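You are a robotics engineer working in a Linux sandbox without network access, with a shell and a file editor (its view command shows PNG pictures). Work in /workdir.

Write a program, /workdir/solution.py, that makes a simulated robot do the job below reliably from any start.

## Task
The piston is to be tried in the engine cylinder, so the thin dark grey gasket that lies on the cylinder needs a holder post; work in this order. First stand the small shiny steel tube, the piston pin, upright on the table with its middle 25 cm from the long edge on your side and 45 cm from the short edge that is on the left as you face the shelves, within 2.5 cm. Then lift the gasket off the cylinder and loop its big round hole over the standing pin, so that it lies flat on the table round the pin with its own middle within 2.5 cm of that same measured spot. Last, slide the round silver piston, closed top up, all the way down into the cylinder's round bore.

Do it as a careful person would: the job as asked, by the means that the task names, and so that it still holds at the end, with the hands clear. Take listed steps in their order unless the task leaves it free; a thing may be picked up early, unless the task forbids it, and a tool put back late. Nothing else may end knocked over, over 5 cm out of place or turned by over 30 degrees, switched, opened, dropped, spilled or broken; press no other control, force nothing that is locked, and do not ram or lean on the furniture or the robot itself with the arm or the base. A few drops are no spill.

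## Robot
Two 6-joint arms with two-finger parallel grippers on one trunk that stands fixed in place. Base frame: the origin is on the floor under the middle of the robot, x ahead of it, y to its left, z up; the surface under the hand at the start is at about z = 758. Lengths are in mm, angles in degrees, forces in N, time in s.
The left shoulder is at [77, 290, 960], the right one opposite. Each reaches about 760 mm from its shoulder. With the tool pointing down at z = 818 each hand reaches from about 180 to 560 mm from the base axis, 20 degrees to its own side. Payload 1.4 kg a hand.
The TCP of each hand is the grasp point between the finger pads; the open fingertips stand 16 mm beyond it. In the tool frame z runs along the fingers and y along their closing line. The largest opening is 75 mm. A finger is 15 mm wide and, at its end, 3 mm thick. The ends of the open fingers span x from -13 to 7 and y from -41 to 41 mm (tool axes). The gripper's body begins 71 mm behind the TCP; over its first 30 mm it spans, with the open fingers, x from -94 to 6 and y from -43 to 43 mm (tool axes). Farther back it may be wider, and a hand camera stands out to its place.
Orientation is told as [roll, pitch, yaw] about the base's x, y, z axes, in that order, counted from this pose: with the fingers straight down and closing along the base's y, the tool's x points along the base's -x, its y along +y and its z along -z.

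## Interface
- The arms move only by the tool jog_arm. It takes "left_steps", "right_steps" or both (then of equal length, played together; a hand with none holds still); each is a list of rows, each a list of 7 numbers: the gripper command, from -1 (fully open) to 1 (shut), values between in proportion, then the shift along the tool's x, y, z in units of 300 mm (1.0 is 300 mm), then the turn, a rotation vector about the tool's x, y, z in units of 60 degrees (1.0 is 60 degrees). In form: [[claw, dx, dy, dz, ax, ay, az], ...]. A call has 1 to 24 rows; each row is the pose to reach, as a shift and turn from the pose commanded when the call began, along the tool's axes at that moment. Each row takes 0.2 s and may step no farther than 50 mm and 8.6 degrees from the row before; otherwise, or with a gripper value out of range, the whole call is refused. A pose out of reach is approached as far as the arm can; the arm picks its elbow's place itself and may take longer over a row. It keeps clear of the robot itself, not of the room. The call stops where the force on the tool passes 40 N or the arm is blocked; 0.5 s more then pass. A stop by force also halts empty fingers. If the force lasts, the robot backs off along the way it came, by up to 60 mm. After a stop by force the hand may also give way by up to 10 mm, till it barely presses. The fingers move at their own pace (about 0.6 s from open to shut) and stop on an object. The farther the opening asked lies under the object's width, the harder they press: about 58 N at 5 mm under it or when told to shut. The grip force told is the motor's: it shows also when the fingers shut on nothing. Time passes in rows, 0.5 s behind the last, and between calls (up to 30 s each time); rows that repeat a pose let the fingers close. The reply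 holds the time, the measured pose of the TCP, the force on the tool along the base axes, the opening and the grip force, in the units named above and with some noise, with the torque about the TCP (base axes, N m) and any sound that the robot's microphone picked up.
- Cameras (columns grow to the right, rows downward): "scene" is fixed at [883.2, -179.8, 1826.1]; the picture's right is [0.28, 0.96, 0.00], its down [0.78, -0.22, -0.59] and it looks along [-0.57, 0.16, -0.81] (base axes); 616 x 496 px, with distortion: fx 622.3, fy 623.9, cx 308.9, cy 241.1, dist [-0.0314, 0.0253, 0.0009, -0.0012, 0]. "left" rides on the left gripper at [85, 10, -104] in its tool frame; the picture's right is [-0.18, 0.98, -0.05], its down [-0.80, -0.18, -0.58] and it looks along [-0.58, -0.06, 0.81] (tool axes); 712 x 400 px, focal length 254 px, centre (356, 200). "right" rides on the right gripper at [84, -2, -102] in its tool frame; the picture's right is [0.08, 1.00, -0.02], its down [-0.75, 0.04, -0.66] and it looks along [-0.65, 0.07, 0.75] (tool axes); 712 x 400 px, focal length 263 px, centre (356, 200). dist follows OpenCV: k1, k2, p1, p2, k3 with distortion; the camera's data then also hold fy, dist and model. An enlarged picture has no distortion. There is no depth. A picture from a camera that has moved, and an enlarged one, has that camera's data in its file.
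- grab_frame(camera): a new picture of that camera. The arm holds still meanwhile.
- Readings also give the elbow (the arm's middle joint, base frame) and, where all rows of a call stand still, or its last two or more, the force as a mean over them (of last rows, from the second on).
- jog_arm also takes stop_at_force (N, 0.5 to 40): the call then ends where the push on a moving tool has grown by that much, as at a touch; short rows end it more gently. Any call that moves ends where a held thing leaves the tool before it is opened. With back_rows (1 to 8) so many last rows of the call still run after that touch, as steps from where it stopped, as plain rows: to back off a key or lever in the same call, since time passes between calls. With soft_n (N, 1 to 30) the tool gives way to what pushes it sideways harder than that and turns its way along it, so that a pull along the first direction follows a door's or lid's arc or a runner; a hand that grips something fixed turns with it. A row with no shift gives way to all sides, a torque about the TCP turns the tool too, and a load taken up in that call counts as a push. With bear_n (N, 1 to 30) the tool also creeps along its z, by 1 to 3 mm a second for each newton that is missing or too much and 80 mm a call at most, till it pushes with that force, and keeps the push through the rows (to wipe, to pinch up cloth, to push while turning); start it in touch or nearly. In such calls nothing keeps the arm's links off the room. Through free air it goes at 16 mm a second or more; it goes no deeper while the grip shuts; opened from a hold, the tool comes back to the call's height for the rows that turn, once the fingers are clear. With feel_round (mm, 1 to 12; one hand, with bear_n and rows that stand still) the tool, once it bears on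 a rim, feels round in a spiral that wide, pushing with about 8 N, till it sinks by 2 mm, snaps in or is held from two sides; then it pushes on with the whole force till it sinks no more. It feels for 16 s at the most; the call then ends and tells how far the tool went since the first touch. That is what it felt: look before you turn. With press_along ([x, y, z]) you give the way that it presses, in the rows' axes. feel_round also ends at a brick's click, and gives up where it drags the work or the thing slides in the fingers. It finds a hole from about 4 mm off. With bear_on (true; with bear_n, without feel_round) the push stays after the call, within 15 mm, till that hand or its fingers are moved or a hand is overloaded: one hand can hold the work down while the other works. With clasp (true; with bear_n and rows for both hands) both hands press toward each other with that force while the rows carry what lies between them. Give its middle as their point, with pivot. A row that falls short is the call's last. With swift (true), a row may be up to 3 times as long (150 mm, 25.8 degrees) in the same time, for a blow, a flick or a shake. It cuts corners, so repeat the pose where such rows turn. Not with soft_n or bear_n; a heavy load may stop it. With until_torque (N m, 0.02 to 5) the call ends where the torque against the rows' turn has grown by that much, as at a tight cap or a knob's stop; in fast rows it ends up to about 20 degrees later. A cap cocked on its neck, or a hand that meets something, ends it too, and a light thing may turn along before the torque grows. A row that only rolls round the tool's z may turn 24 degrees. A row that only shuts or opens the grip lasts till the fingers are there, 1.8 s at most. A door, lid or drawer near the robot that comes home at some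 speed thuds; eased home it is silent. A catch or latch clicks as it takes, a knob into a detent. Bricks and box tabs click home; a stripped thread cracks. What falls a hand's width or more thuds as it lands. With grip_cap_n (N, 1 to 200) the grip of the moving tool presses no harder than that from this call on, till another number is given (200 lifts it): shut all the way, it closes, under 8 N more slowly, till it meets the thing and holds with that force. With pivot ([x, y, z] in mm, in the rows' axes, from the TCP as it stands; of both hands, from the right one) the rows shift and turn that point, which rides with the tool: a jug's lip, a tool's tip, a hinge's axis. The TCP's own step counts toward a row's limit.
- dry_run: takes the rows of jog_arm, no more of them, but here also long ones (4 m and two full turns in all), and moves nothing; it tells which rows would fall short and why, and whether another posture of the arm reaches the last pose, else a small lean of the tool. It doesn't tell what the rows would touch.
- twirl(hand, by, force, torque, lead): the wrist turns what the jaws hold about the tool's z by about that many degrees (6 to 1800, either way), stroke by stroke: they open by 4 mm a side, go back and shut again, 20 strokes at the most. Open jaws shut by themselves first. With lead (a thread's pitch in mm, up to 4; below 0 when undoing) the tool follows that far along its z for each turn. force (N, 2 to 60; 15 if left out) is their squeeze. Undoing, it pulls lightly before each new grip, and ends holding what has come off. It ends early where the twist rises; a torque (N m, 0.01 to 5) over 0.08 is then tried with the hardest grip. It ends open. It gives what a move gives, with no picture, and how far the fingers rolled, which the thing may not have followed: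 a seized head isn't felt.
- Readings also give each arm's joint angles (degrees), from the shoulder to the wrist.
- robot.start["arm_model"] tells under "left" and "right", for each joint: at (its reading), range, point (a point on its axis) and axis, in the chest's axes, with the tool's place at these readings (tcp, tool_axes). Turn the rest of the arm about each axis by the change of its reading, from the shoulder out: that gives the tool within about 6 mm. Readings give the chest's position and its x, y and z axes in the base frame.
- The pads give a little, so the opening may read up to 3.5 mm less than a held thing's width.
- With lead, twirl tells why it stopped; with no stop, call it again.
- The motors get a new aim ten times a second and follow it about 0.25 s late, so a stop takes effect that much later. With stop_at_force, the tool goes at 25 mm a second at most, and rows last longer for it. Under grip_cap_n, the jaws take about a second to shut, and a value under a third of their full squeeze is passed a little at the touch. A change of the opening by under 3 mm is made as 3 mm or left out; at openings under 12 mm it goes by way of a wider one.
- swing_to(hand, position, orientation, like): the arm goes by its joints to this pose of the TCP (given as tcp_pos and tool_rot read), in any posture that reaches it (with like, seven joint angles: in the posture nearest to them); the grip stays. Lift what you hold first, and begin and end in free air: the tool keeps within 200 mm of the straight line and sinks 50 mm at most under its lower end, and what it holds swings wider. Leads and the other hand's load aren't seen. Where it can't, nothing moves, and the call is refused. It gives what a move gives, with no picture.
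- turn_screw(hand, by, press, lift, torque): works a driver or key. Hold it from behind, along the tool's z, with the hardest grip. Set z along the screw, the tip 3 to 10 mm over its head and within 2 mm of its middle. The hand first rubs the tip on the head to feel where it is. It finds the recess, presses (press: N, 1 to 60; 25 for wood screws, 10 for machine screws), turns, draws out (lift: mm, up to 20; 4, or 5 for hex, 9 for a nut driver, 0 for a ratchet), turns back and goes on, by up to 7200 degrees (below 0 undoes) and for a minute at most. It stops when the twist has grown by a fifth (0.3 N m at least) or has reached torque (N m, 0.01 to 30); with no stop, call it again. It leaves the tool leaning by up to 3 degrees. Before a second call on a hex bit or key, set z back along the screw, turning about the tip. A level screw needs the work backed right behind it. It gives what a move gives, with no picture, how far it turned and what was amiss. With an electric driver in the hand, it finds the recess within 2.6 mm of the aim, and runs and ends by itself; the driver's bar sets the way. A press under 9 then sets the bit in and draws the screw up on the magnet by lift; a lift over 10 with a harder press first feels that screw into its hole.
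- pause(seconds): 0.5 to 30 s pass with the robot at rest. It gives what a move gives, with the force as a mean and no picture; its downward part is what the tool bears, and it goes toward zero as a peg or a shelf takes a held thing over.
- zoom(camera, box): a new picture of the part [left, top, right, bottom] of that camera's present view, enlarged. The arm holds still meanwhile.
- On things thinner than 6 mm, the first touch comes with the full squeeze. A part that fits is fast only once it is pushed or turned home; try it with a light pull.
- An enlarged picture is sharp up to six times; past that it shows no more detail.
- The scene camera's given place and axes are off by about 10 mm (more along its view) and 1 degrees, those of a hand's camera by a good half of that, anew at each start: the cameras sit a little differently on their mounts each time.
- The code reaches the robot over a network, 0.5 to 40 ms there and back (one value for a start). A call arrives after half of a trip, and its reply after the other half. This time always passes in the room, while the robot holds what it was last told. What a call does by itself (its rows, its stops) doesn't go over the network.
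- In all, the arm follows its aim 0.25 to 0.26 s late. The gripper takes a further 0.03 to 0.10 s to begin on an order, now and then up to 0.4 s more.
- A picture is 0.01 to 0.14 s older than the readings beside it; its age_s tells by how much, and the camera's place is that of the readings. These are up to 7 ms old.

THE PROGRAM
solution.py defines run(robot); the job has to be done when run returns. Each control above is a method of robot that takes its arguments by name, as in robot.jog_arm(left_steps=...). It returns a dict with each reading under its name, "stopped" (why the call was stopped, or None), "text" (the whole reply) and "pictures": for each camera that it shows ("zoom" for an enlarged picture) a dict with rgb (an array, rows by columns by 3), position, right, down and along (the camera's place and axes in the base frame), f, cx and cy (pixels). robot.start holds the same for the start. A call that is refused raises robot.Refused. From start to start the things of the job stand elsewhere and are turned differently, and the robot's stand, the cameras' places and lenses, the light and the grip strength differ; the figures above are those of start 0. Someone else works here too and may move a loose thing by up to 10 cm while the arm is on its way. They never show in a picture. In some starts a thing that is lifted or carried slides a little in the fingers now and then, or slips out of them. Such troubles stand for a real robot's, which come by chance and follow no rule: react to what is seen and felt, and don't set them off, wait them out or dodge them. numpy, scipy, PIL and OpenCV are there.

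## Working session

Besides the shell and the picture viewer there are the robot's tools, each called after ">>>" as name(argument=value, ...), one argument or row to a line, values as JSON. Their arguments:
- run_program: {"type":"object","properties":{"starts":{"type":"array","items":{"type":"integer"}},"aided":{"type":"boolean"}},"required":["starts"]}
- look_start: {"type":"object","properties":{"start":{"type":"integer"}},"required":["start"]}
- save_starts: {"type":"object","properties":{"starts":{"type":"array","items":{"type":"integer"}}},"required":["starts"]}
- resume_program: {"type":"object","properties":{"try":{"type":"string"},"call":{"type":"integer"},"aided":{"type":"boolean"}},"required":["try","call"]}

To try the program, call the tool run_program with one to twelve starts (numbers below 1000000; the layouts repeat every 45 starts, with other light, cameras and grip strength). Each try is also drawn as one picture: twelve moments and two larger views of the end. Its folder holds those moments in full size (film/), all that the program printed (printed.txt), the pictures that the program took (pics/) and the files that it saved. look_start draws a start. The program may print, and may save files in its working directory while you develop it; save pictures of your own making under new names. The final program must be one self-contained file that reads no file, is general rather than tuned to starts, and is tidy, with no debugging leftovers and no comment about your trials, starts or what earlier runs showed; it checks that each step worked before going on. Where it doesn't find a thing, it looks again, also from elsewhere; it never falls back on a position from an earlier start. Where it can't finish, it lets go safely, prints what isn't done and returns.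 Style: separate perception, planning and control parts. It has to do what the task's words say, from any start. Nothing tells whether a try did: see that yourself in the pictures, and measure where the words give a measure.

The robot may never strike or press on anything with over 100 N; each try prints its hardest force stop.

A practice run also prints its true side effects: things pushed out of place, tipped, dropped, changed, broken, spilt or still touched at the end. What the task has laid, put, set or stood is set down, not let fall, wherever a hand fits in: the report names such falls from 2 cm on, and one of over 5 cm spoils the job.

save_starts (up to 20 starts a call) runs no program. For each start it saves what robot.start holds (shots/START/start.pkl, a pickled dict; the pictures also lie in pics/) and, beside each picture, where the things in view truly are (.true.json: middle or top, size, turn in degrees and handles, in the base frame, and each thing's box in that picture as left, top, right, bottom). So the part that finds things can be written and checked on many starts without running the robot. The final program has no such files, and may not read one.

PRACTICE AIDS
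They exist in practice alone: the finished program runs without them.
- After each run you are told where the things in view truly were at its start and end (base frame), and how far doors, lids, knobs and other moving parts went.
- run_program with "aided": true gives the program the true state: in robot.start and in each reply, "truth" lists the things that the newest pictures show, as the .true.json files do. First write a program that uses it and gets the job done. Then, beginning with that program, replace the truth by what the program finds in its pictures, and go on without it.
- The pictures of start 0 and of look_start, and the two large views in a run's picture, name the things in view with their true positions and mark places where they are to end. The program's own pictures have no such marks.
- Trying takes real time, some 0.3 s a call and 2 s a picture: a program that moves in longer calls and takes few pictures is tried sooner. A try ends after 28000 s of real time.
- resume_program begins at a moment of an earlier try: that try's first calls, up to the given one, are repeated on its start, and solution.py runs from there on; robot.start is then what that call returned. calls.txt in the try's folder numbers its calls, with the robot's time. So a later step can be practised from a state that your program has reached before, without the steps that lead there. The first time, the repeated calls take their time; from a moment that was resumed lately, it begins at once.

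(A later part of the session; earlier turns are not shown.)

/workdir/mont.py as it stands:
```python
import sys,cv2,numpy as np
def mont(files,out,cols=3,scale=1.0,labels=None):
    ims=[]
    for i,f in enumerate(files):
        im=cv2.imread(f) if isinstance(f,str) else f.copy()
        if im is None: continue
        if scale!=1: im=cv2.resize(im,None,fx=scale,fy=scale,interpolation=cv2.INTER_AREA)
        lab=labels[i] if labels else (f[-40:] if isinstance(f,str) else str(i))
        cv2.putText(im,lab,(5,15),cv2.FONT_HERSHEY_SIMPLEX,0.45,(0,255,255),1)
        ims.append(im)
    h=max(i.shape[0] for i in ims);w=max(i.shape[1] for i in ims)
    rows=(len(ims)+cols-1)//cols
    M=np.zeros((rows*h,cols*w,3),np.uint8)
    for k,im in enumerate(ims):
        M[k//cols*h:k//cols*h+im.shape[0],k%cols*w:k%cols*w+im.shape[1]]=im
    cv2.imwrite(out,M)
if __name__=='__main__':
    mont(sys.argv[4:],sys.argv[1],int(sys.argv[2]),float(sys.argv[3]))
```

View /workdir/v/a.png

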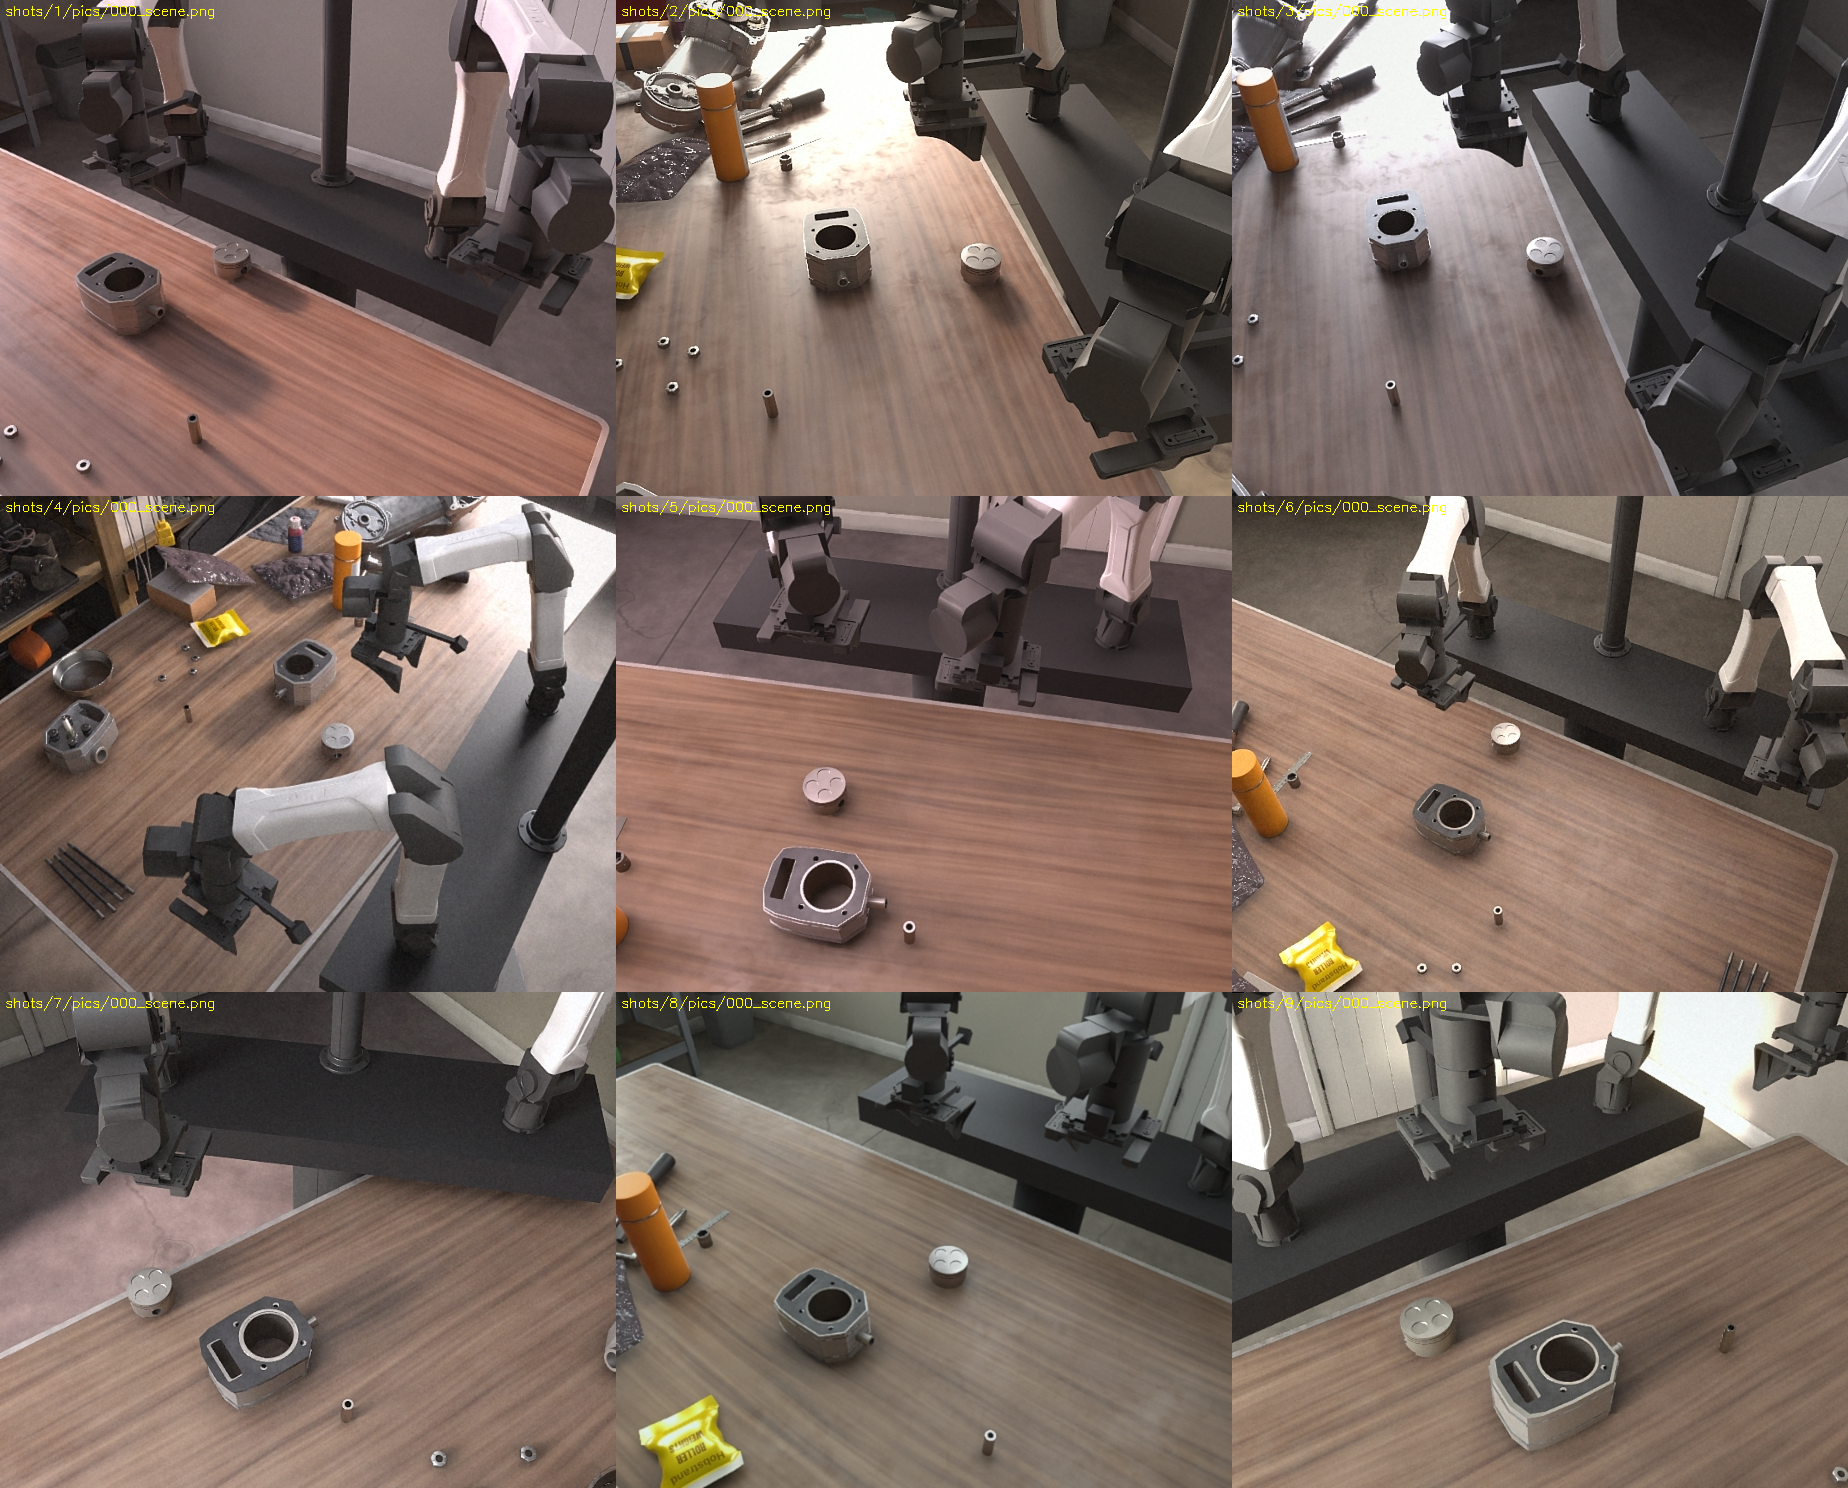

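View /workdir/v/b.png

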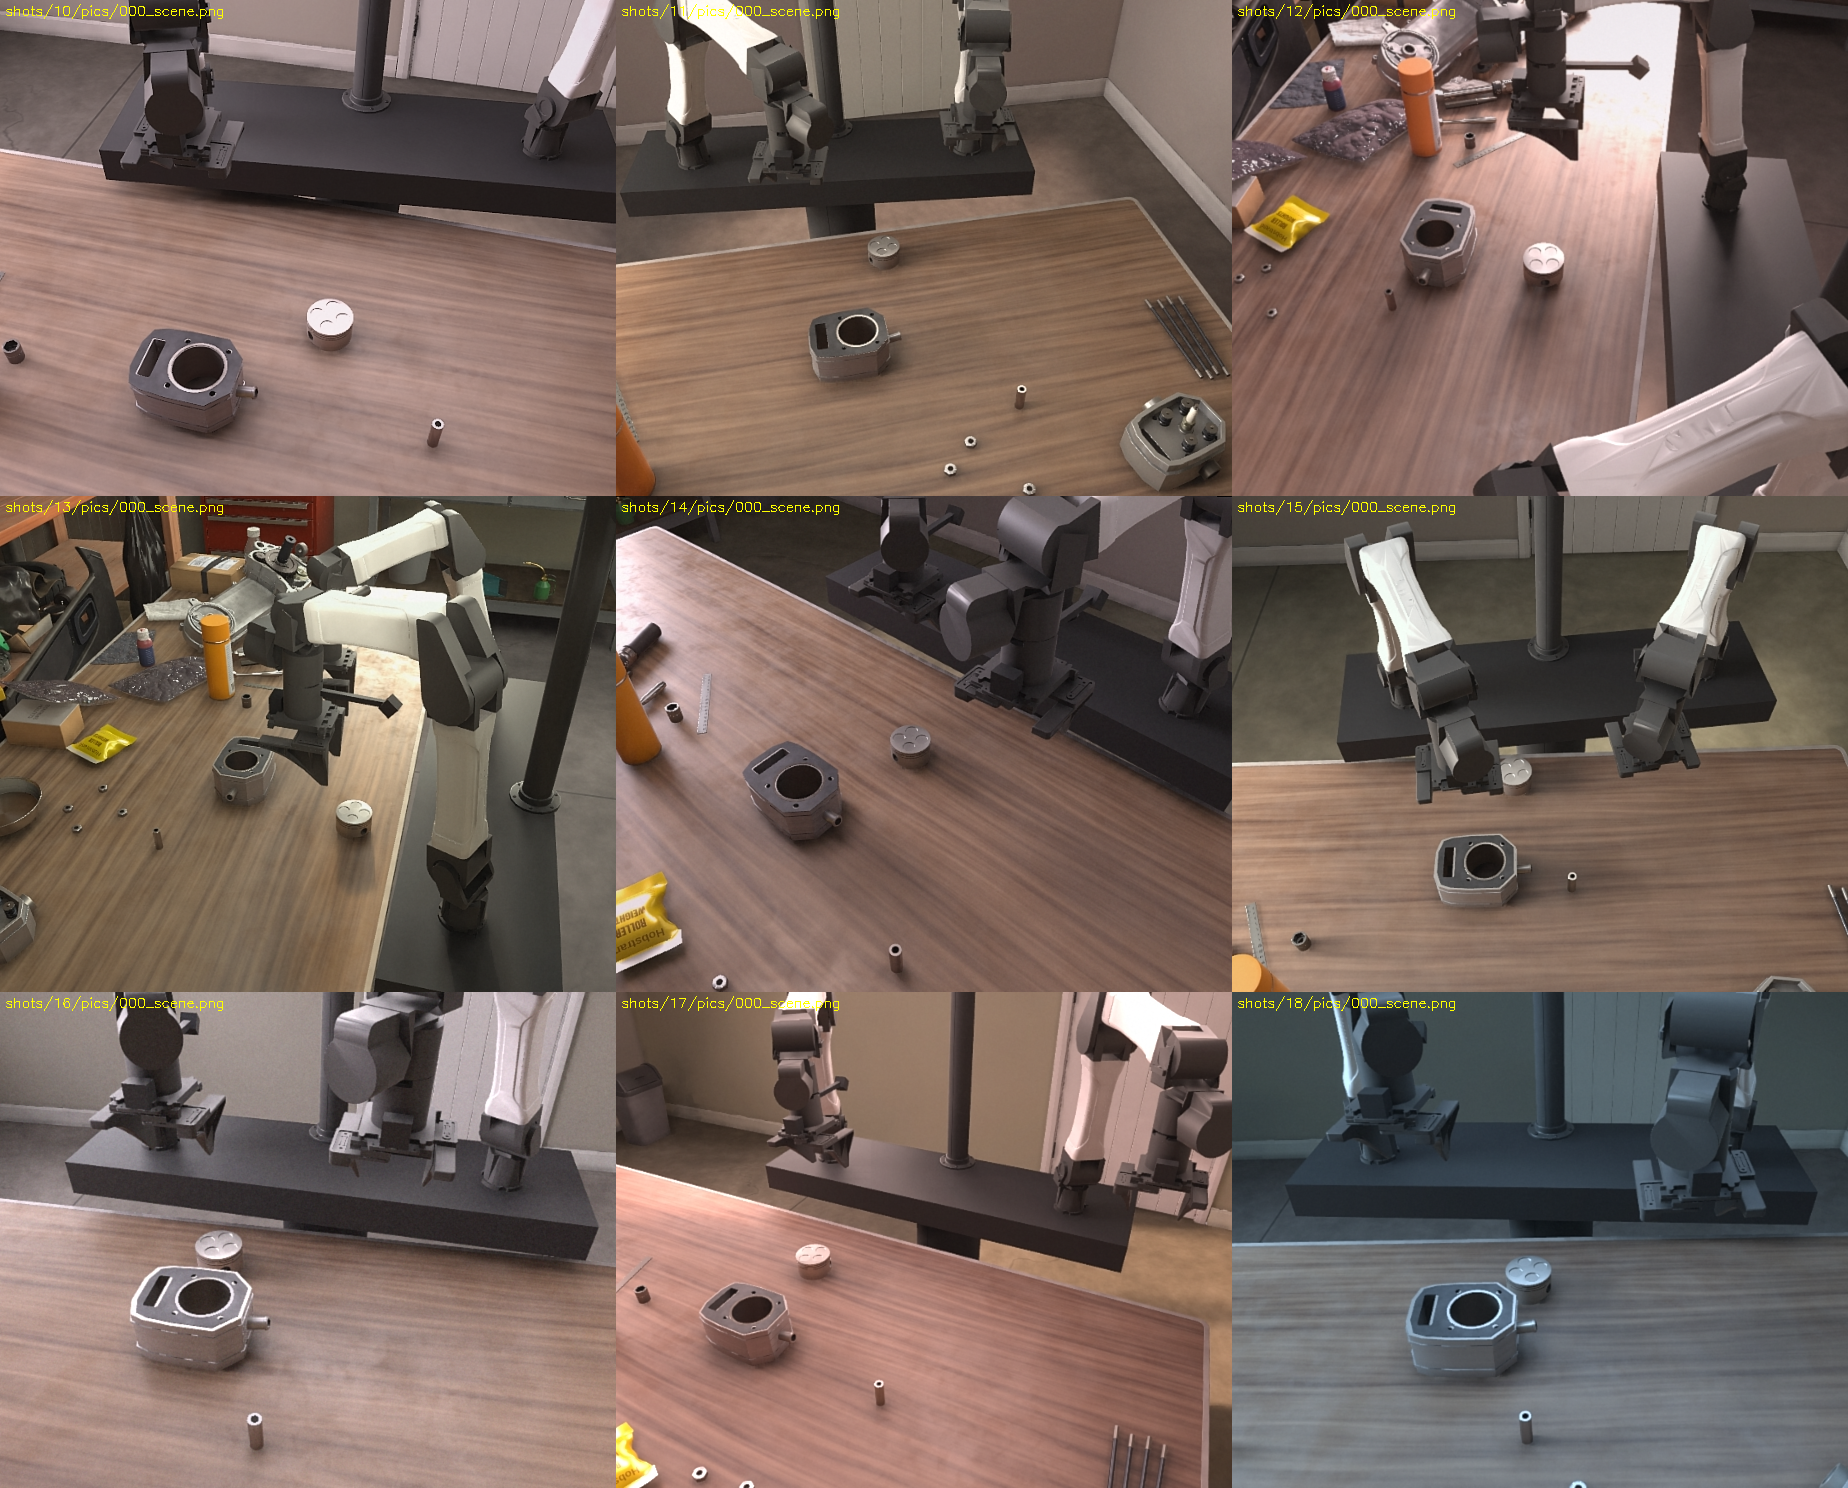

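View /workdir/v/c.png

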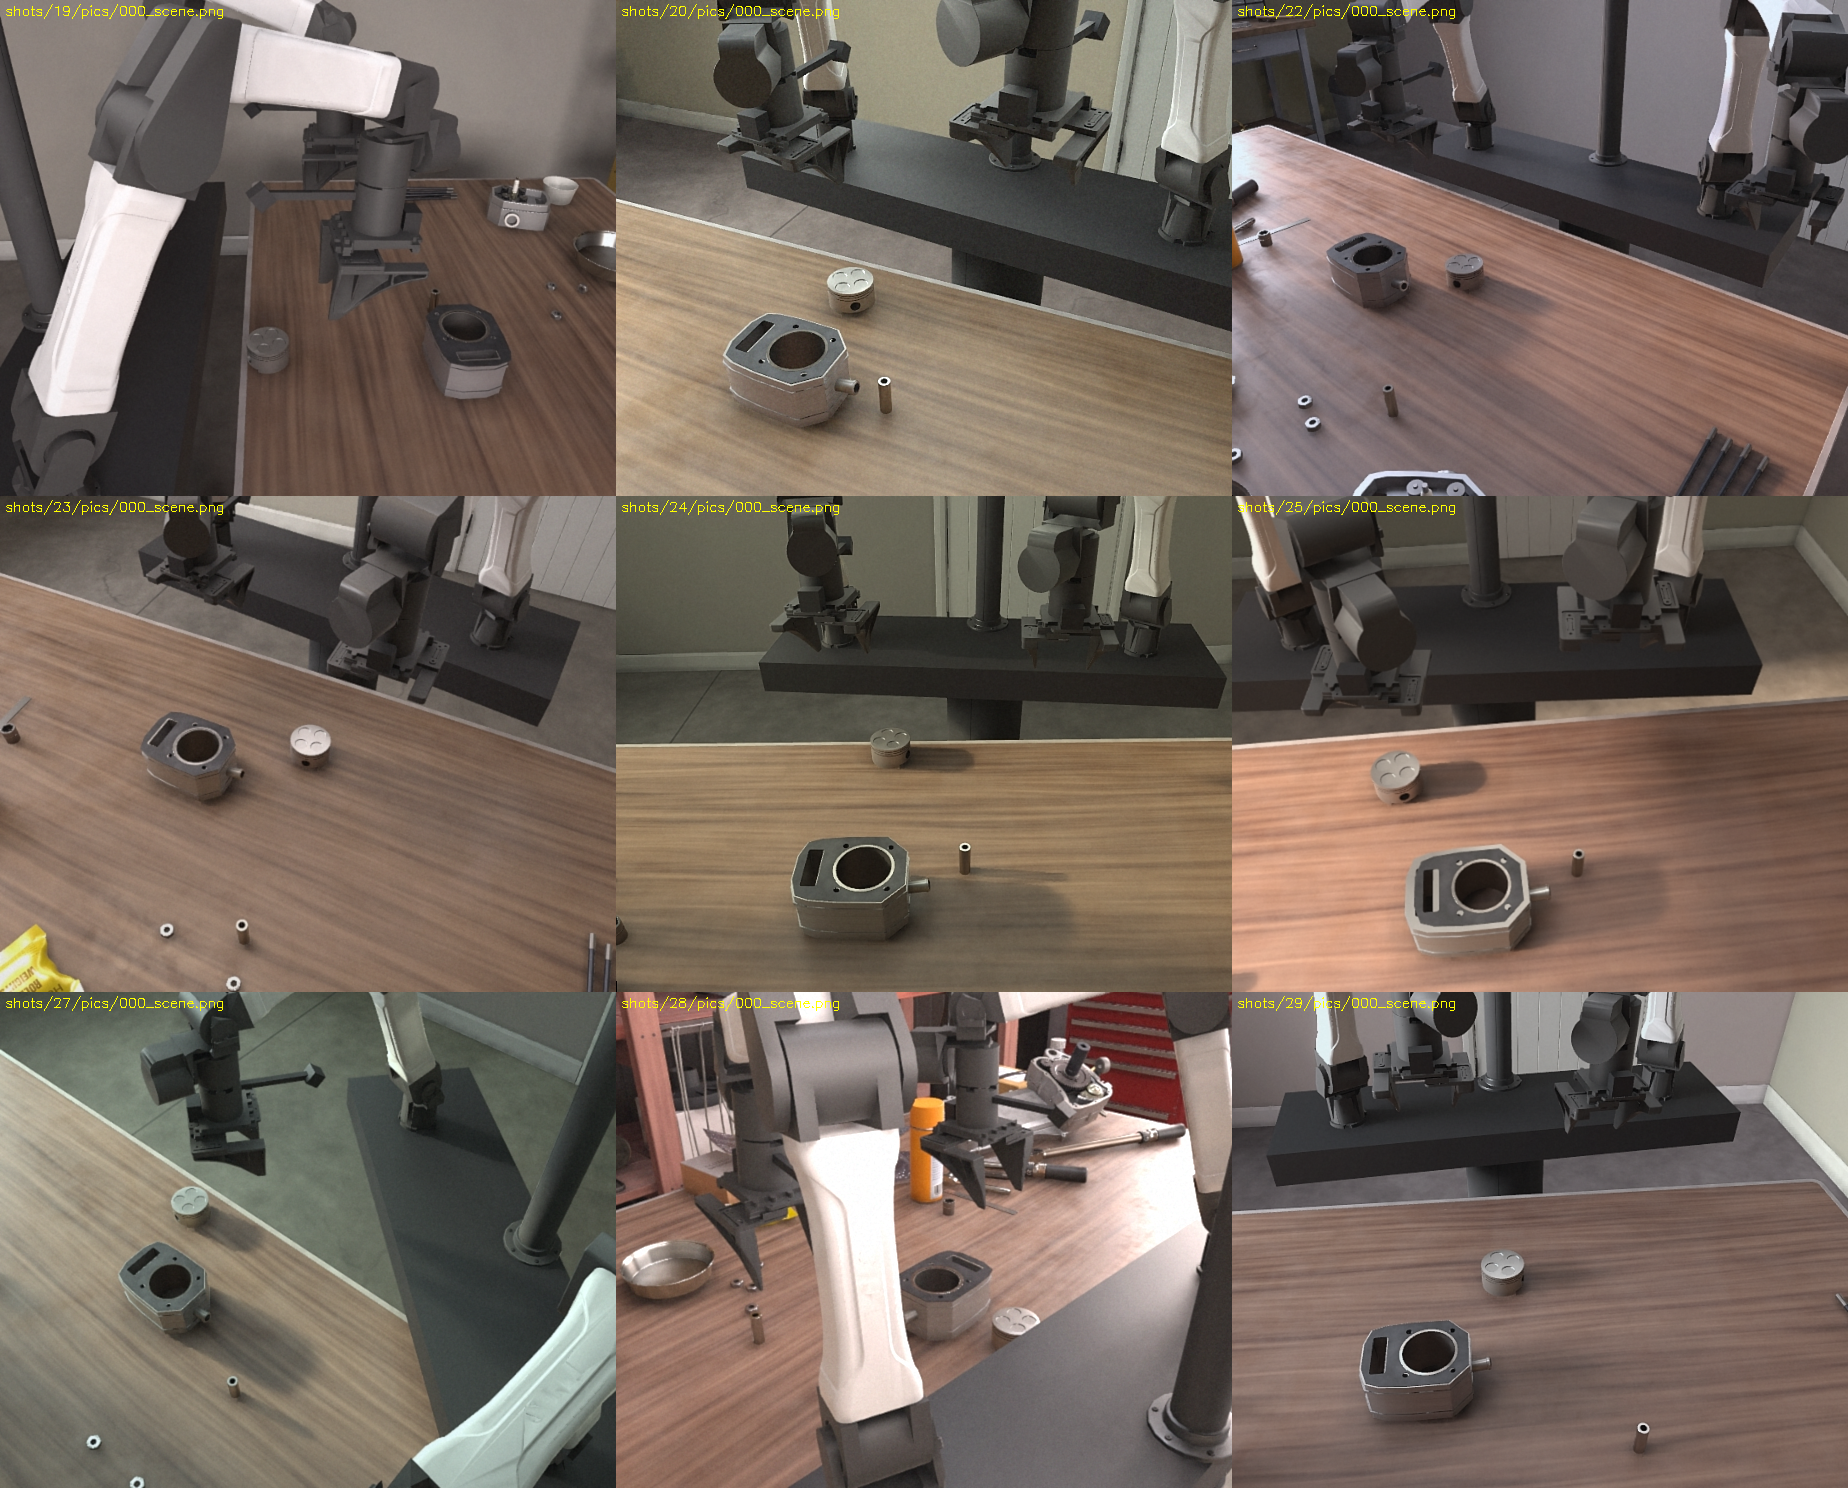

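```bash
cd /workdir && python3 mont.py v/a.png 3 0.9 shots/{1,2,4,7,18,21}/pics/000_{left,right}.png; python3 mont.py v/b.png 2 1 shots/{21,26}/pics/000_scene.png
```

```text
(no output)
```

View /workdir/v/a.png

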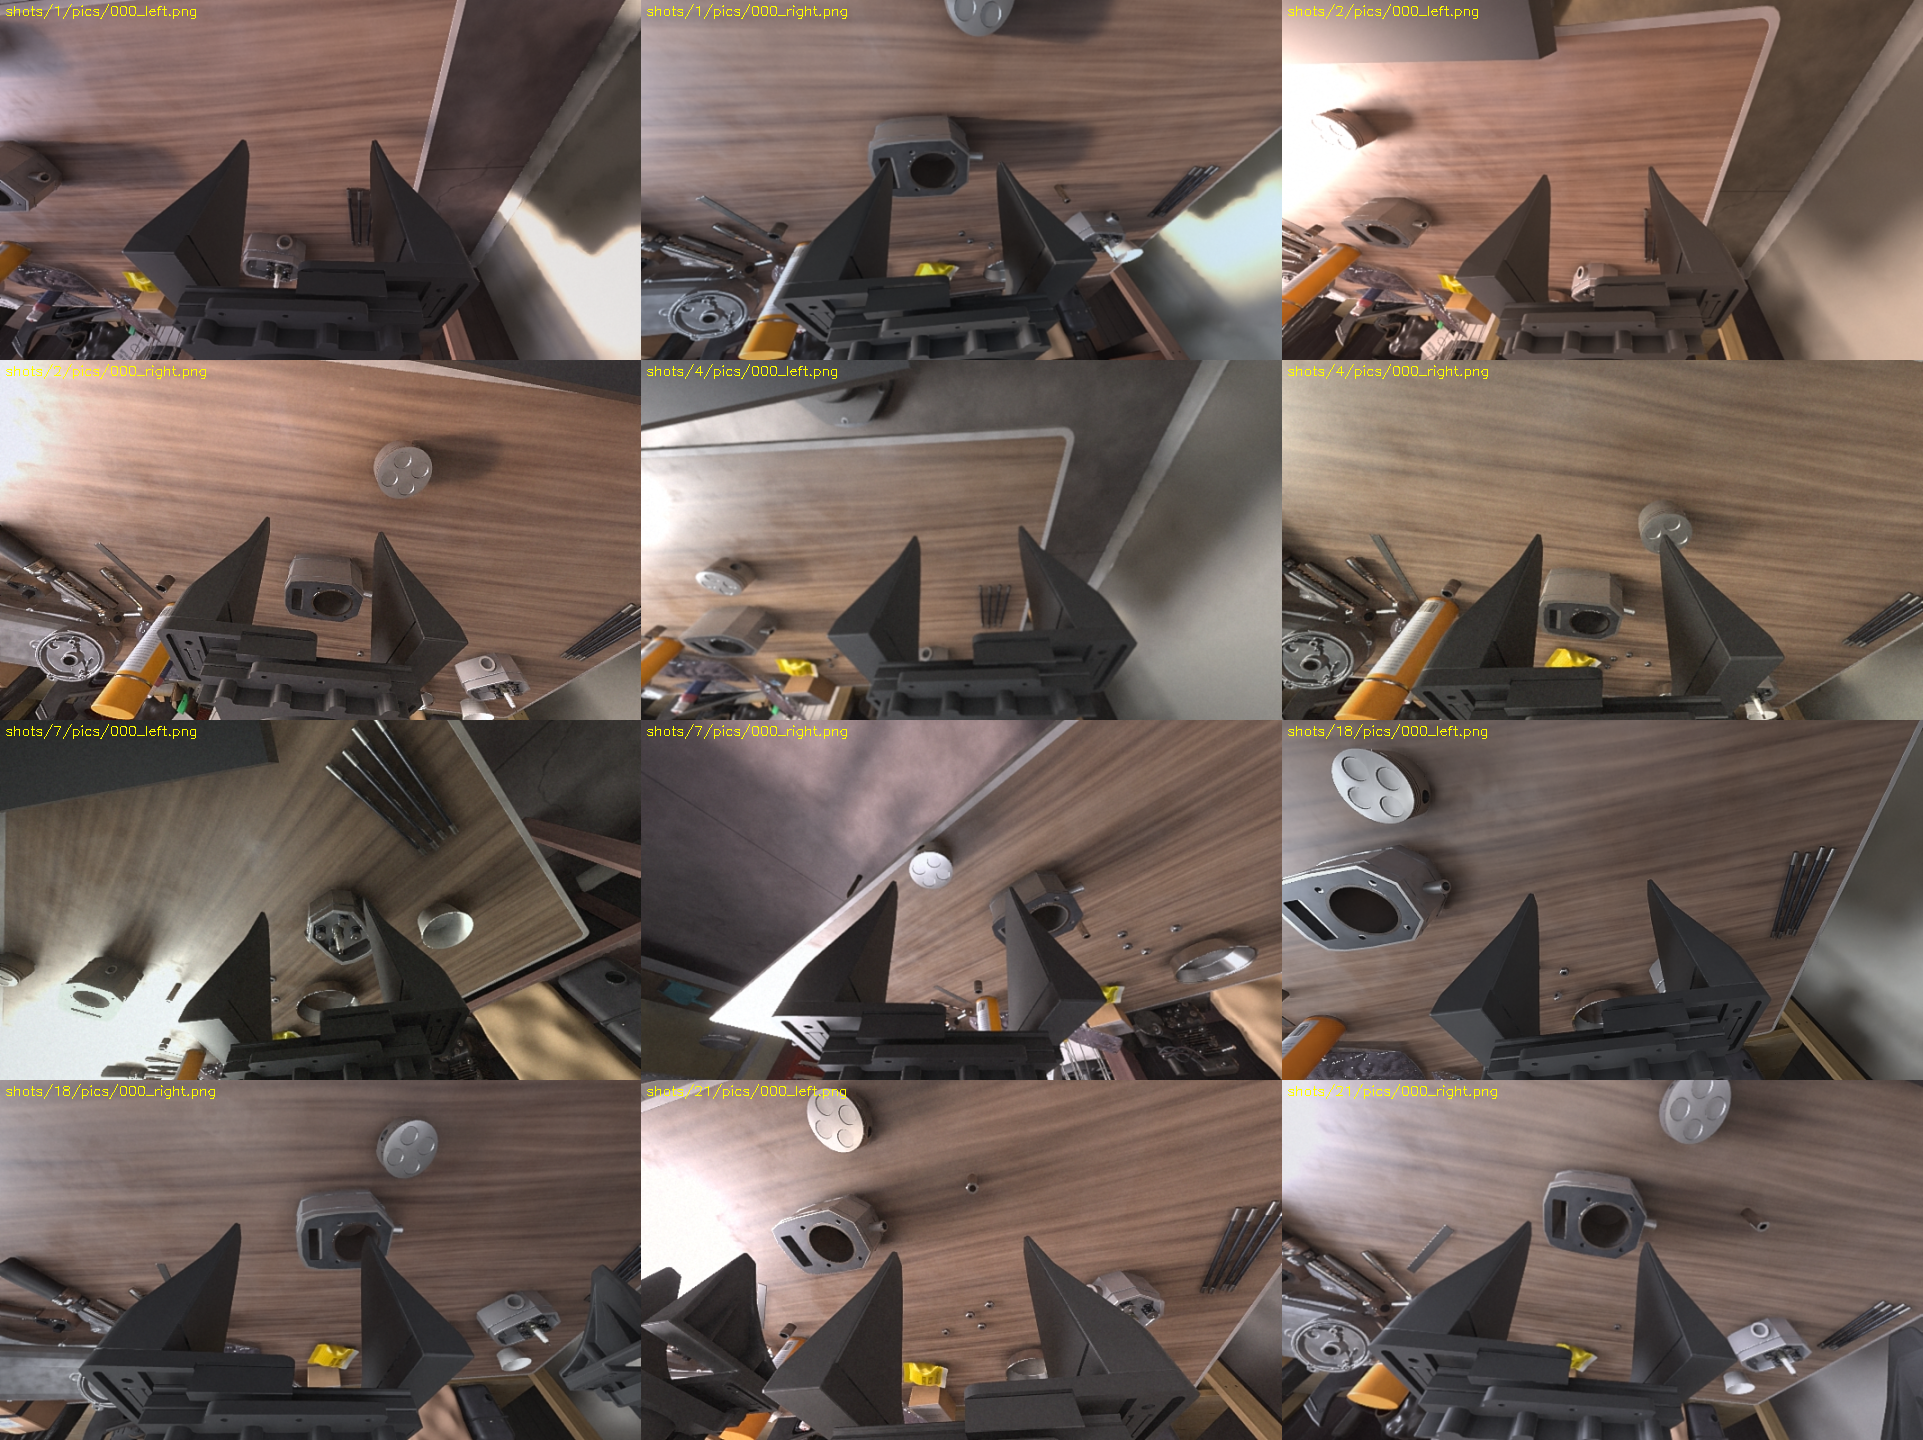

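View /workdir/v/b.png

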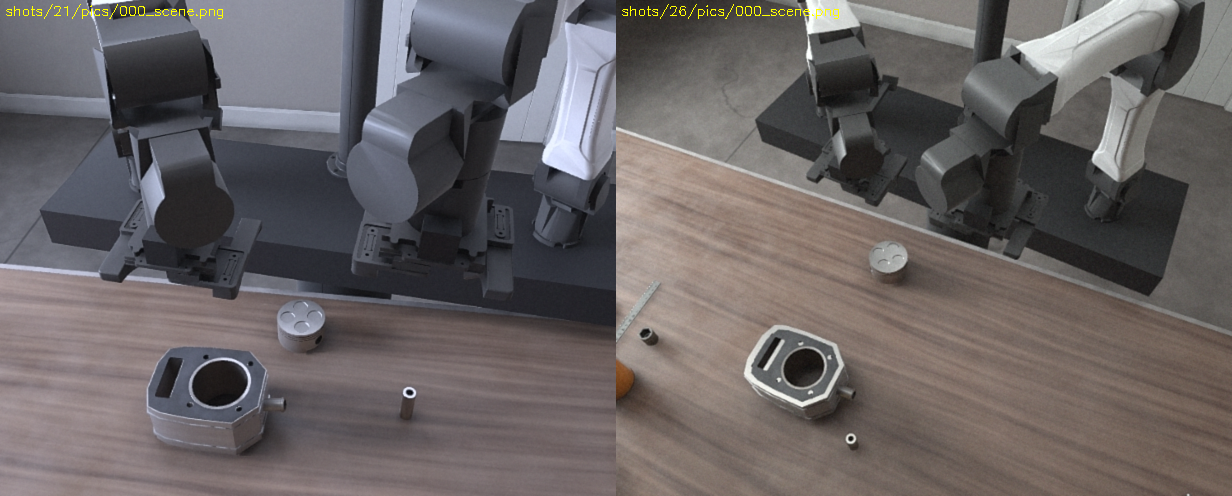

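```bash
cd /workdir && cat shots/0/pics/000_right.true.json | head -c 1500; echo; cat > pnp0.py <<'E'
import json,pickle,numpy as np,cv2
from scipy.optimize import least_squares
from scipy.spatial.transform import Rotation as Rot
np.set_printoptions(precision=1,suppress=True,linewidth=170)
def toolR(rpy): return Rot.from_euler('xyz',rpy,degrees=True).as_matrix()@np.diag([-1.,1,-1])
def shape(t):
    c=np.array(t['centre']);s=np.array(t['size'])/2
    if t['name'] in('wrist pin','piston','head nut','short socket','can lid','parts cleaner can'):
        a=np.linspace(0,2*np.pi,24);r=(s[0]+s[1])/2
        return np.vstack([c+np.c_[r*np.cos(a),r*np.sin(a),np.full(24,z)] for z in(-s[2],s[2])])
def pnp(p,things):
    R0=np.array([p['right'],p['down'],p['along']]).T;P0=np.array(p['position'])
    H,W=p['rgb'].shape[:2] if 'rgb' in p else (400,712)
    obs=[(shape(t),np.array(t['box'],float)) for t in things if 'box' in t and 'centre' in t and shape(t) is not None and min(t['box'])>1 and t['box'][2]<W-2 and t['box'][3]<H-2]
    if len(obs)<4: return None
    def res(x):
        R=Rot.from_rotvec(np.radians(x[:3])).as_matrix()@R0;P=P0+x[3:]
        r=[]
        for X,b in obs:
            c=(X-P)@R;u=c[:,:2]/c[:,2:]*p['f']+[p['cx'],p['cy']]
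            r+=list(np.r_[u.min(0),u.max(0)]-b)
        return np.r_[r,x[3:]/20]
    s=least_squares(res,np.zeros(6),loss='soft_l1')
    return s.x,np.sqrt(np.mean(s.fun**2)),len(obs)
if __name__=='__main__':
  for s in range(30):
    if s==21: continue
    st=pickle.load(open(f'shots/{s}/start.pkl','rb'))
    for c in['left','right']:
        p=st['pictures'][c]
        T=toolR(st[c+'_tool_rot']);tcp=np.array(st[c+'_tcp_pos'])
        loc=(p['position']-tcp)@T
        r=pnp(p,json.load(open(f'shots/{s}/pics/000_{c}.true.json'))['things'])
        out=''
        if r:
            x=r[0];dR=Rot.from_rotvec(np.radians(x[:3])).as_matrix()
            out=f"rot {x[:3]} dcam {x[3:]} dtcp {p['position']+x[3:]+dR@(tcp-p['position'])-tcp} rms {r[1]:.1f} n {r[2]}"
        print(s,c[0],loc,np.round(p['along']@T*10,1),p['f'],'dist' in p,out)
E
python3 pnp0.py
```

```text
{"time_s": 0.0, "things": [{"name": "wrist pin", "centre": [491.0, 84.0, 782.0], "size": [15.0, 14.0, 49.0], "yaw": 175.0, "tilt": 0, "foot_top_z": [757.0, 806.0], "box": [531, 189, 561, 220]}, {"name": "folding table top", "top": [580.0, -342.0, 758.0], "size": [1770.0, 870.0], "yaw": -92.0}, {"name": "steel head gasket", "centre": [354.0, -162.0, 825.0], "size": [135.0, 103.0, 1.0], "yaw": -92.0, "tilt": 0, "foot_top_z": [824.0, 826.0], "box": [313, 33, 475, 157]}, {"name": "piston", "centre": [257.0, -20.0, 776.0], "size": [64.0, 64.0, 38.0], "yaw": -75.0, "tilt": 0, "foot_top_z": [758.0, 795.0], "box": [531, 0, 624, 27]}, {"name": "cylinder bore", "top": [355.0, -147.0, 758.0], "size": [64.0, 64.0], "yaw": -104.0}, {"name": "engine cylinder", "centre": [354.0, -150.0, 791.0], "size": [154.0, 104.0, 67.0], "yaw": -92.0, "tilt": 0, "foot_top_z": [757.0, 824.0], "box": [325, 20, 480, 145]}, {"name": "head nut", "centre":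 [587.0, 10.0, 762.0], "size": [19.0, 17.0, 8.0], "yaw": 36.0, "tilt": 0, "foot_top_z": [757.0, 766.0]}, {"name": "head nut", "centre": [630.0, -42.0, 762.0], "size": [19.0, 17.0, 8.0], "yaw": -28.0, "tilt": 0, "foot_top_z": [757.0, 766.0]}, {"name": "short socket", "centre": [522.0, -466.0, 771.0], "size": [25.0, 23.0, 28.0], "yaw": -119.0, "tilt": 0, "foot_top_z": [757.0, 785.0], "box": [136, 173, 167, 199]}, {"name": "can lid", "centre": [615.0, -467.0, 940.0], "size": [67.0, 66.0, 42.0], "yaw": -17.0, "tilt": 0, "foot_top_z": [919.0, 961.0], "box": [50, 3
0 l [  84.9    9.7 -103.5] [-5.8 -0.6  8.1] 253.6 False rot [-1.2 -1.7  3.2] dcam [-3.8 -7.4 -4.6] dtcp [-0.2 -4.8 -1.9] rms 0.4 n 6
0 r [  82.7   -1.8 -102.3] [-6.5  0.7  7.5] 262.9 False rot [-2.9 -1.6  0.1] dcam [ -0.2   3.5 -12.3] dtcp [  2.6  -1.5 -10. ] rms 7.3 n 4
1 l [  78.4   10.7 -102.1] [-6.6 -0.3  7.5] 269.8 False 
1 r [  78.2   -9.8 -103.4] [-6.2  1.2  7.7] 223.0 False 
2 l [  83.7   10.8 -102.9] [-6.1 -0.9  7.9] 227.2 False 
2 r [  79.4   -5.2 -103.5] [-6.   0.7  7.9] 250.2 False 
3 l [  81.2    7.1 -102.5] [-6.2 -0.9  7.8] 240.5 False 
3 r [  83.4  -11.2 -103.9] [-5.8  1.1  8. ] 235.3 False 
4 l [  81.7    5.5 -102.8] [-5.7 -0.9  8.2] 219.9 False 
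4 r [  84.1   -3.1 -104.2] [-5.9  0.5  8.1] 253.5 False 
5 l [ 80.    7.5 -97.9] [-6.6 -1.3  7.4] 245.8 False 
5 r [ 82.2 -12.5 -99.4] [-6.6  0.3  7.5] 223.8 False 
6 l [ 77.7  13.9 -99.9] [-6.6 -0.4  7.5] 259.1 False 
6 r [  79.8   -3.5 -101.4] [-5.9  0.5  8.1] 231.4 False 
7 l [  84.8   12.8 -103.1] [-5.5 -0.5  8.3] 228.0 False 
7 r [  83.6   -2.8 -102.1] [-6.3  0.8  7.7] 232.5 False 
8 l [  80.7    4.9 -103.2] [-5.7 -1.   8.2] 228.3 False 
8 r [ 80.6  -1.  -99. ] [-6.1  0.3  7.9] 250.7 False 
9 l [ 75.2   9.9 -98.1] [-6.1 -1.   7.9] 236.5 False 
9 r [ 79.5 -11.3 -99.2] [-6.6  1.3  7.4] 237.6 False 
10 l [  87.7    3.3 -102.9] [-6.4 -0.9  7.7] 267.0 False 
10 r [  76.8  -12.2 -101.9] [-6.3 -0.   7.7] 272.4 False rot [-0.9  0.8 -1.9] dcam [ 0.9  7.4 -2.5] dtcp [-0.1  3.2 -3.7] rms 7.1 n 5
11 l [  85.1    7.  -100.9] [-6.7 -0.   7.4] 228.8 False 
11 r [  86.2   -1.1 -104. ] [-5.5  1.   8.3] 273.6 False 
12 l [  83.4    6.  -100.9] [-5.3 -1.2  8.4] 254.0 False 
12 r [  81.5   -7.1 -103. ] [-6.6  1.   7.4] 273.3 False 
13 l [ 82.4   8.7 -99.5] [-5.5 -0.1  8.4] 224.0 False 
13 r [  80.1   -9.5 -102.5] [-6.4  0.6  7.6] 248.8 False 
14 l [  83.1   13.3 -103.5] [-5.6 -0.9  8.3] 226.8 False 
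14 r [  84.2   -3.  -101.9] [-6.4  1.2  7.6] 228.2 False 
15 l [ 75.9   2.7 -99.2] [-6.8  0.   7.4] 225.9 False 
15 r [  77.3   -9.9 -101.6] [-6.   0.6  8. ] 259.2 False rot [ 0.4 -5.5 -0.1] dcam [-7.6 13.9 -6. ] dtcp [ 2.  14.4  1.8] rms 5.3 n 4
16 l [ 76.1  12.  -98.1] [-5.8 -0.8  8.1] 236.2 False rot [-0.8  1.8 -0. ] dcam [-1.9  5.6 10.3] dtcp [-5.1  4.1  8.1] rms 0.3 n 7
16 r [  76.7   -8.9 -103. ] [-6.3  0.7  7.8] 244.2 False rot [-0.1 -0.3 -0.2] dcam [-0.2 -0.2 -0. ] dtcp [ 0.3 -0.6  0.3] rms 7.1 n 5
17 l [  84.2    4.1 -104.1] [-6.8 -0.6  7.3] 232.0 False 
17 r [  79.    -2.1 -102.1] [-5.6  0.1  8.3] 263.8 False 
18 l [ 84.   12.6 -98.5] [-5.8 -0.2  8.1] 250.5 False 
18 r [  79.2   -7.9 -102.6] [-6.2  1.2  7.8] 253.4 False 
19 l [  80.6    5.3 -103.6] [-6.8 -0.4  7.3] 220.6 False 
19 r [ 77.6 -12.2 -99.4] [-5.7  0.8  8.2] 235.8 False 
20 l [  89.2    4.9 -102.4] [-5.4 -1.1  8.3] 257.2 False 
20 r [  82.5   -1.3 -103.1] [-5.4  0.8  8.4] 226.2 False 
22 l [  87.3    8.6 -102.8] [-6.1 -0.5  7.9] 264.4 False 
22 r [  82.7   -5.5 -103.3] [-5.6 -0.1  8.3] 222.6 False rot [-2.6  2.1  3.2] dcam [ 6.5 -5.8  6.9] dtcp [ 2.2 -5.9  3.6] rms 7.2 n 4
23 l [ 77.9   0.8 -98.3] [-6.2 -1.2  7.7] 261.5 False 
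23 r [  80.2   -3.1 -102.3] [-6.6  0.1  7.5] 250.7 False 
24 l [ 80.7   4.7 -98.8] [-6.   0.1  8. ] 271.5 False 
24 r [ 81.3  -6.4 -99.6] [-6.4  1.1  7.6] 234.0 False 
25 l [  81.7    7.6 -102.6] [-6.7 -0.7  7.4] 266.3 False 
25 r [ 79.5 -13.3 -98.7] [-6.4  0.4  7.7] 250.2 False 
26 l [  82.7   11.9 -102.1] [-6.2 -0.6  7.8] 226.2 False 
26 r [  79.6   -0.7 -102.2] [-6.2  1.   7.8] 238.6 False 
27 l [  80.9   10.  -103. ] [-5.6 -1.2  8.2] 237.9 False 
27 r [ 74.9  -4.3 -98.3] [-6.   1.2  7.9] 247.3 False rot [ 0.2 -1.1  0.9] dcam [-7.6 -8.9  0.4] dtcp [-5.8 -7.4  2. ] rms 0.2 n 4
28 l [  78.5    1.7 -102.4] [-6.6 -0.3  7.5] 254.3 False rot [ 0.3 -5.1 -3.1] dcam [-13.8  -1.4 -14.7] dtcp [-5.  -5.4 -7.3] rms 3.0 n 7
28 r [  85.7   -2.8 -100.2] [-6.2  0.2  7.8] 266.9 False 
29 l [  85.9    6.4 -102.8] [-6.2 -0.4  7.8] 232.0 False 
29 r [  83.9   -1.3 -103.1] [-6.5  1.1  7.6] 240.8 False 
```

```bash
mkdir -p /workdir/dev && cd /workdir && cat > dev/base.py <<'E'
import numpy as np, cv2, pickle, time
from scipy.spatial.transform import Rotation as Rot
from scipy.optimize import least_squares
np.set_printoptions(precision=1,suppress=True,linewidth=170)
DOWN=np.diag([-1.,1,-1])
def toolR(rpy): return Rot.from_euler('xyz',rpy,degrees=True).as_matrix()@DOWN
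def rpy_of(R): return Rot.from_matrix(R@DOWN).as_euler('xyz',degrees=True)
def rv(v): return Rot.from_rotvec(np.radians(v)).as_matrix()
def rvec(R): return np.degrees(Rot.from_matrix(R).as_rotvec())
def orient(yaw,lean=0,side=0): return rv([0,0,yaw])@rv([0,-lean,0])@rv([side,0,0])@DOWN
BASE={'left':np.array([60.,300]),'right':np.array([60.,-300])}
def radial(h,p): d=np.array(p[:2])-BASE[h]; return np.degrees(np.arctan2(d[1],d[0]))
class Bot:
    def __init__(s,robot):
        s.r=robot;s.last=robot.start;s.log=[]
        s.cmd={h:(np.array(s.last[h+'_tcp_pos']),toolR(s.last[h+'_tool_rot'])) for h in BASE}
        s.claw={h:-1. for h in BASE}
        s.rec('start',{},robot.start)
    def rec(s,name,kw,r):
        d={k:v for k,v in r.items() if k!='pictures'}
        d['pictures']={c:{k:(v if k!='rgb' else cv2.imencode('.png',v)[1]) for k,v in p.items()} for c,p in r.get('pictures',{}).items()}
        s.log.append((name,kw,d))
    def save(s): pickle.dump(s.log,open('log.pkl','wb'))
    def call(s,name,**kw):
        r=getattr(s.r,name)(**kw)
        if 'left_tcp_pos' in r: s.last=r
        s.rec(name,kw,r);return r
    def pose(s,h): return np.array(s.last[h+'_tcp_pos']),toolR(s.last[h+'_tool_rot'])
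    def move(s,h,p=None,R=None,claw=None,step=35,hold=0,**kw):
        p0,R0=s.cmd[h];p=p0 if p is None else np.array(p,float);R=R0 if R is None else R
        if claw is not None: s.claw[h]=claw
        d=R0.T@(p-p0);a=rvec(R0.T@R)
        n=int(max(1,np.ceil(np.linalg.norm(d)/step),np.ceil(np.linalg.norm(a)/7)))
        if n+hold>24:
            s.move(h,(p+p0)/2,R0@rv(a/2),step=step);return s.move(h,p,R,step=step,hold=hold,**kw)
        rows=[[s.claw[h],*(d*min(k/n,1)/300),*(a*min(k/n,1)/60)] for k in range(1,n+1+hold)]
        r=s.call('jog_arm',**{h+'_steps':[[float(x) for x in w] for w in rows]},**kw)
        s.cmd[h]=(p,R)
        q,Q=s.pose(h)
        print(len(s.log)-1,h,'t',r['time'],'cmd',p,'err',q-p,rvec(Q@R.T),'F',r[h+'_ft_force'],'w',r[h+'_width'],r[h+'_gripper_force'],'stop',r['stopped'],list(r.get('pictures',{})))
        return r
def project(p,X):
    c=(np.atleast_2d(X)-p['position'])@np.array([p['right'],p['down'],p['along']]).T
    return c[:,:2]/c[:,2:]*p['f']+[p['cx'],p['cy']]
def zoom_at(b,cam,pic,X,half):
    u=project(pic,X)[0];d=(np.array(X)-pic['position'])@pic['along'];H,W=pic['rgb'].shape[:2]
    hy=half*pic['f']/d;hx=hy*W/H
    u=np.clip(u,[hx,hy],[W-hx,H-hy])
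    return b.call('zoom',camera=cam,box=[int(u[0]-hx),int(u[1]-hy),int(u[0]+hx),int(u[1]+hy)])
E
cat > dev/e1.py <<'E'
def run(robot):
    b=Bot(robot)
    try:
        print(type(robot.start['truth']), str(robot.start['truth'])[:600])
        sc=robot.start['pictures']['scene']
        cyl=np.array([354.,-150,824]);pis=np.array([257.,-20,795]);pin=np.array([491.,84,800])
        r=b.move('left',[330,300,960],orient(0));print(r['text'])
        r=b.move('right',[300,-330,960],orient(0))
        r=zoom_at(b,'scene',sc,cyl,90);print(r['text'],{k:(v if k!='rgb' else v.shape) for k,v in r['pictures']['zoom'].items()})
        r=b.call('dry_run',left_steps=[[-1,-2,0,0,0,0,0]]);print(r)
        b.move('right',[380,-160,890],orient(0))
        r=b.call('grab_frame',camera='right');print(r['text']);p=r['pictures']['right']
        zoom_at(b,'right',p,cyl,70)
        r=b.call('zoom',camera='right',box=[240,130,470,260])
        r=b.call('zoom',camera='right',box=[300,130,400,260]);print(r['pictures']['zoom']['rgb'].shape)
        b.move('right',claw=1,hold=3)
        b.call('zoom',camera='right',box=[240,130,470,260])
        b.call('grab_frame',camera='right')
        b.move('right',[380,-60,900],orient(0),claw=-1)
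        b.move('left',[380,130,900],orient(-90,45))
        b.call('grab_frame',camera='left')
        b.call('grab_frame',camera='scene')
        b.move('right',[380,-120,900],orient(90))
        b.call('grab_frame',camera='left')
        b.move('right',claw=1,hold=3)
        b.call('grab_frame',camera='left')
    finally: b.save()
E
cat dev/base.py dev/e1.py > solution.py
```

```text
(no output)
```

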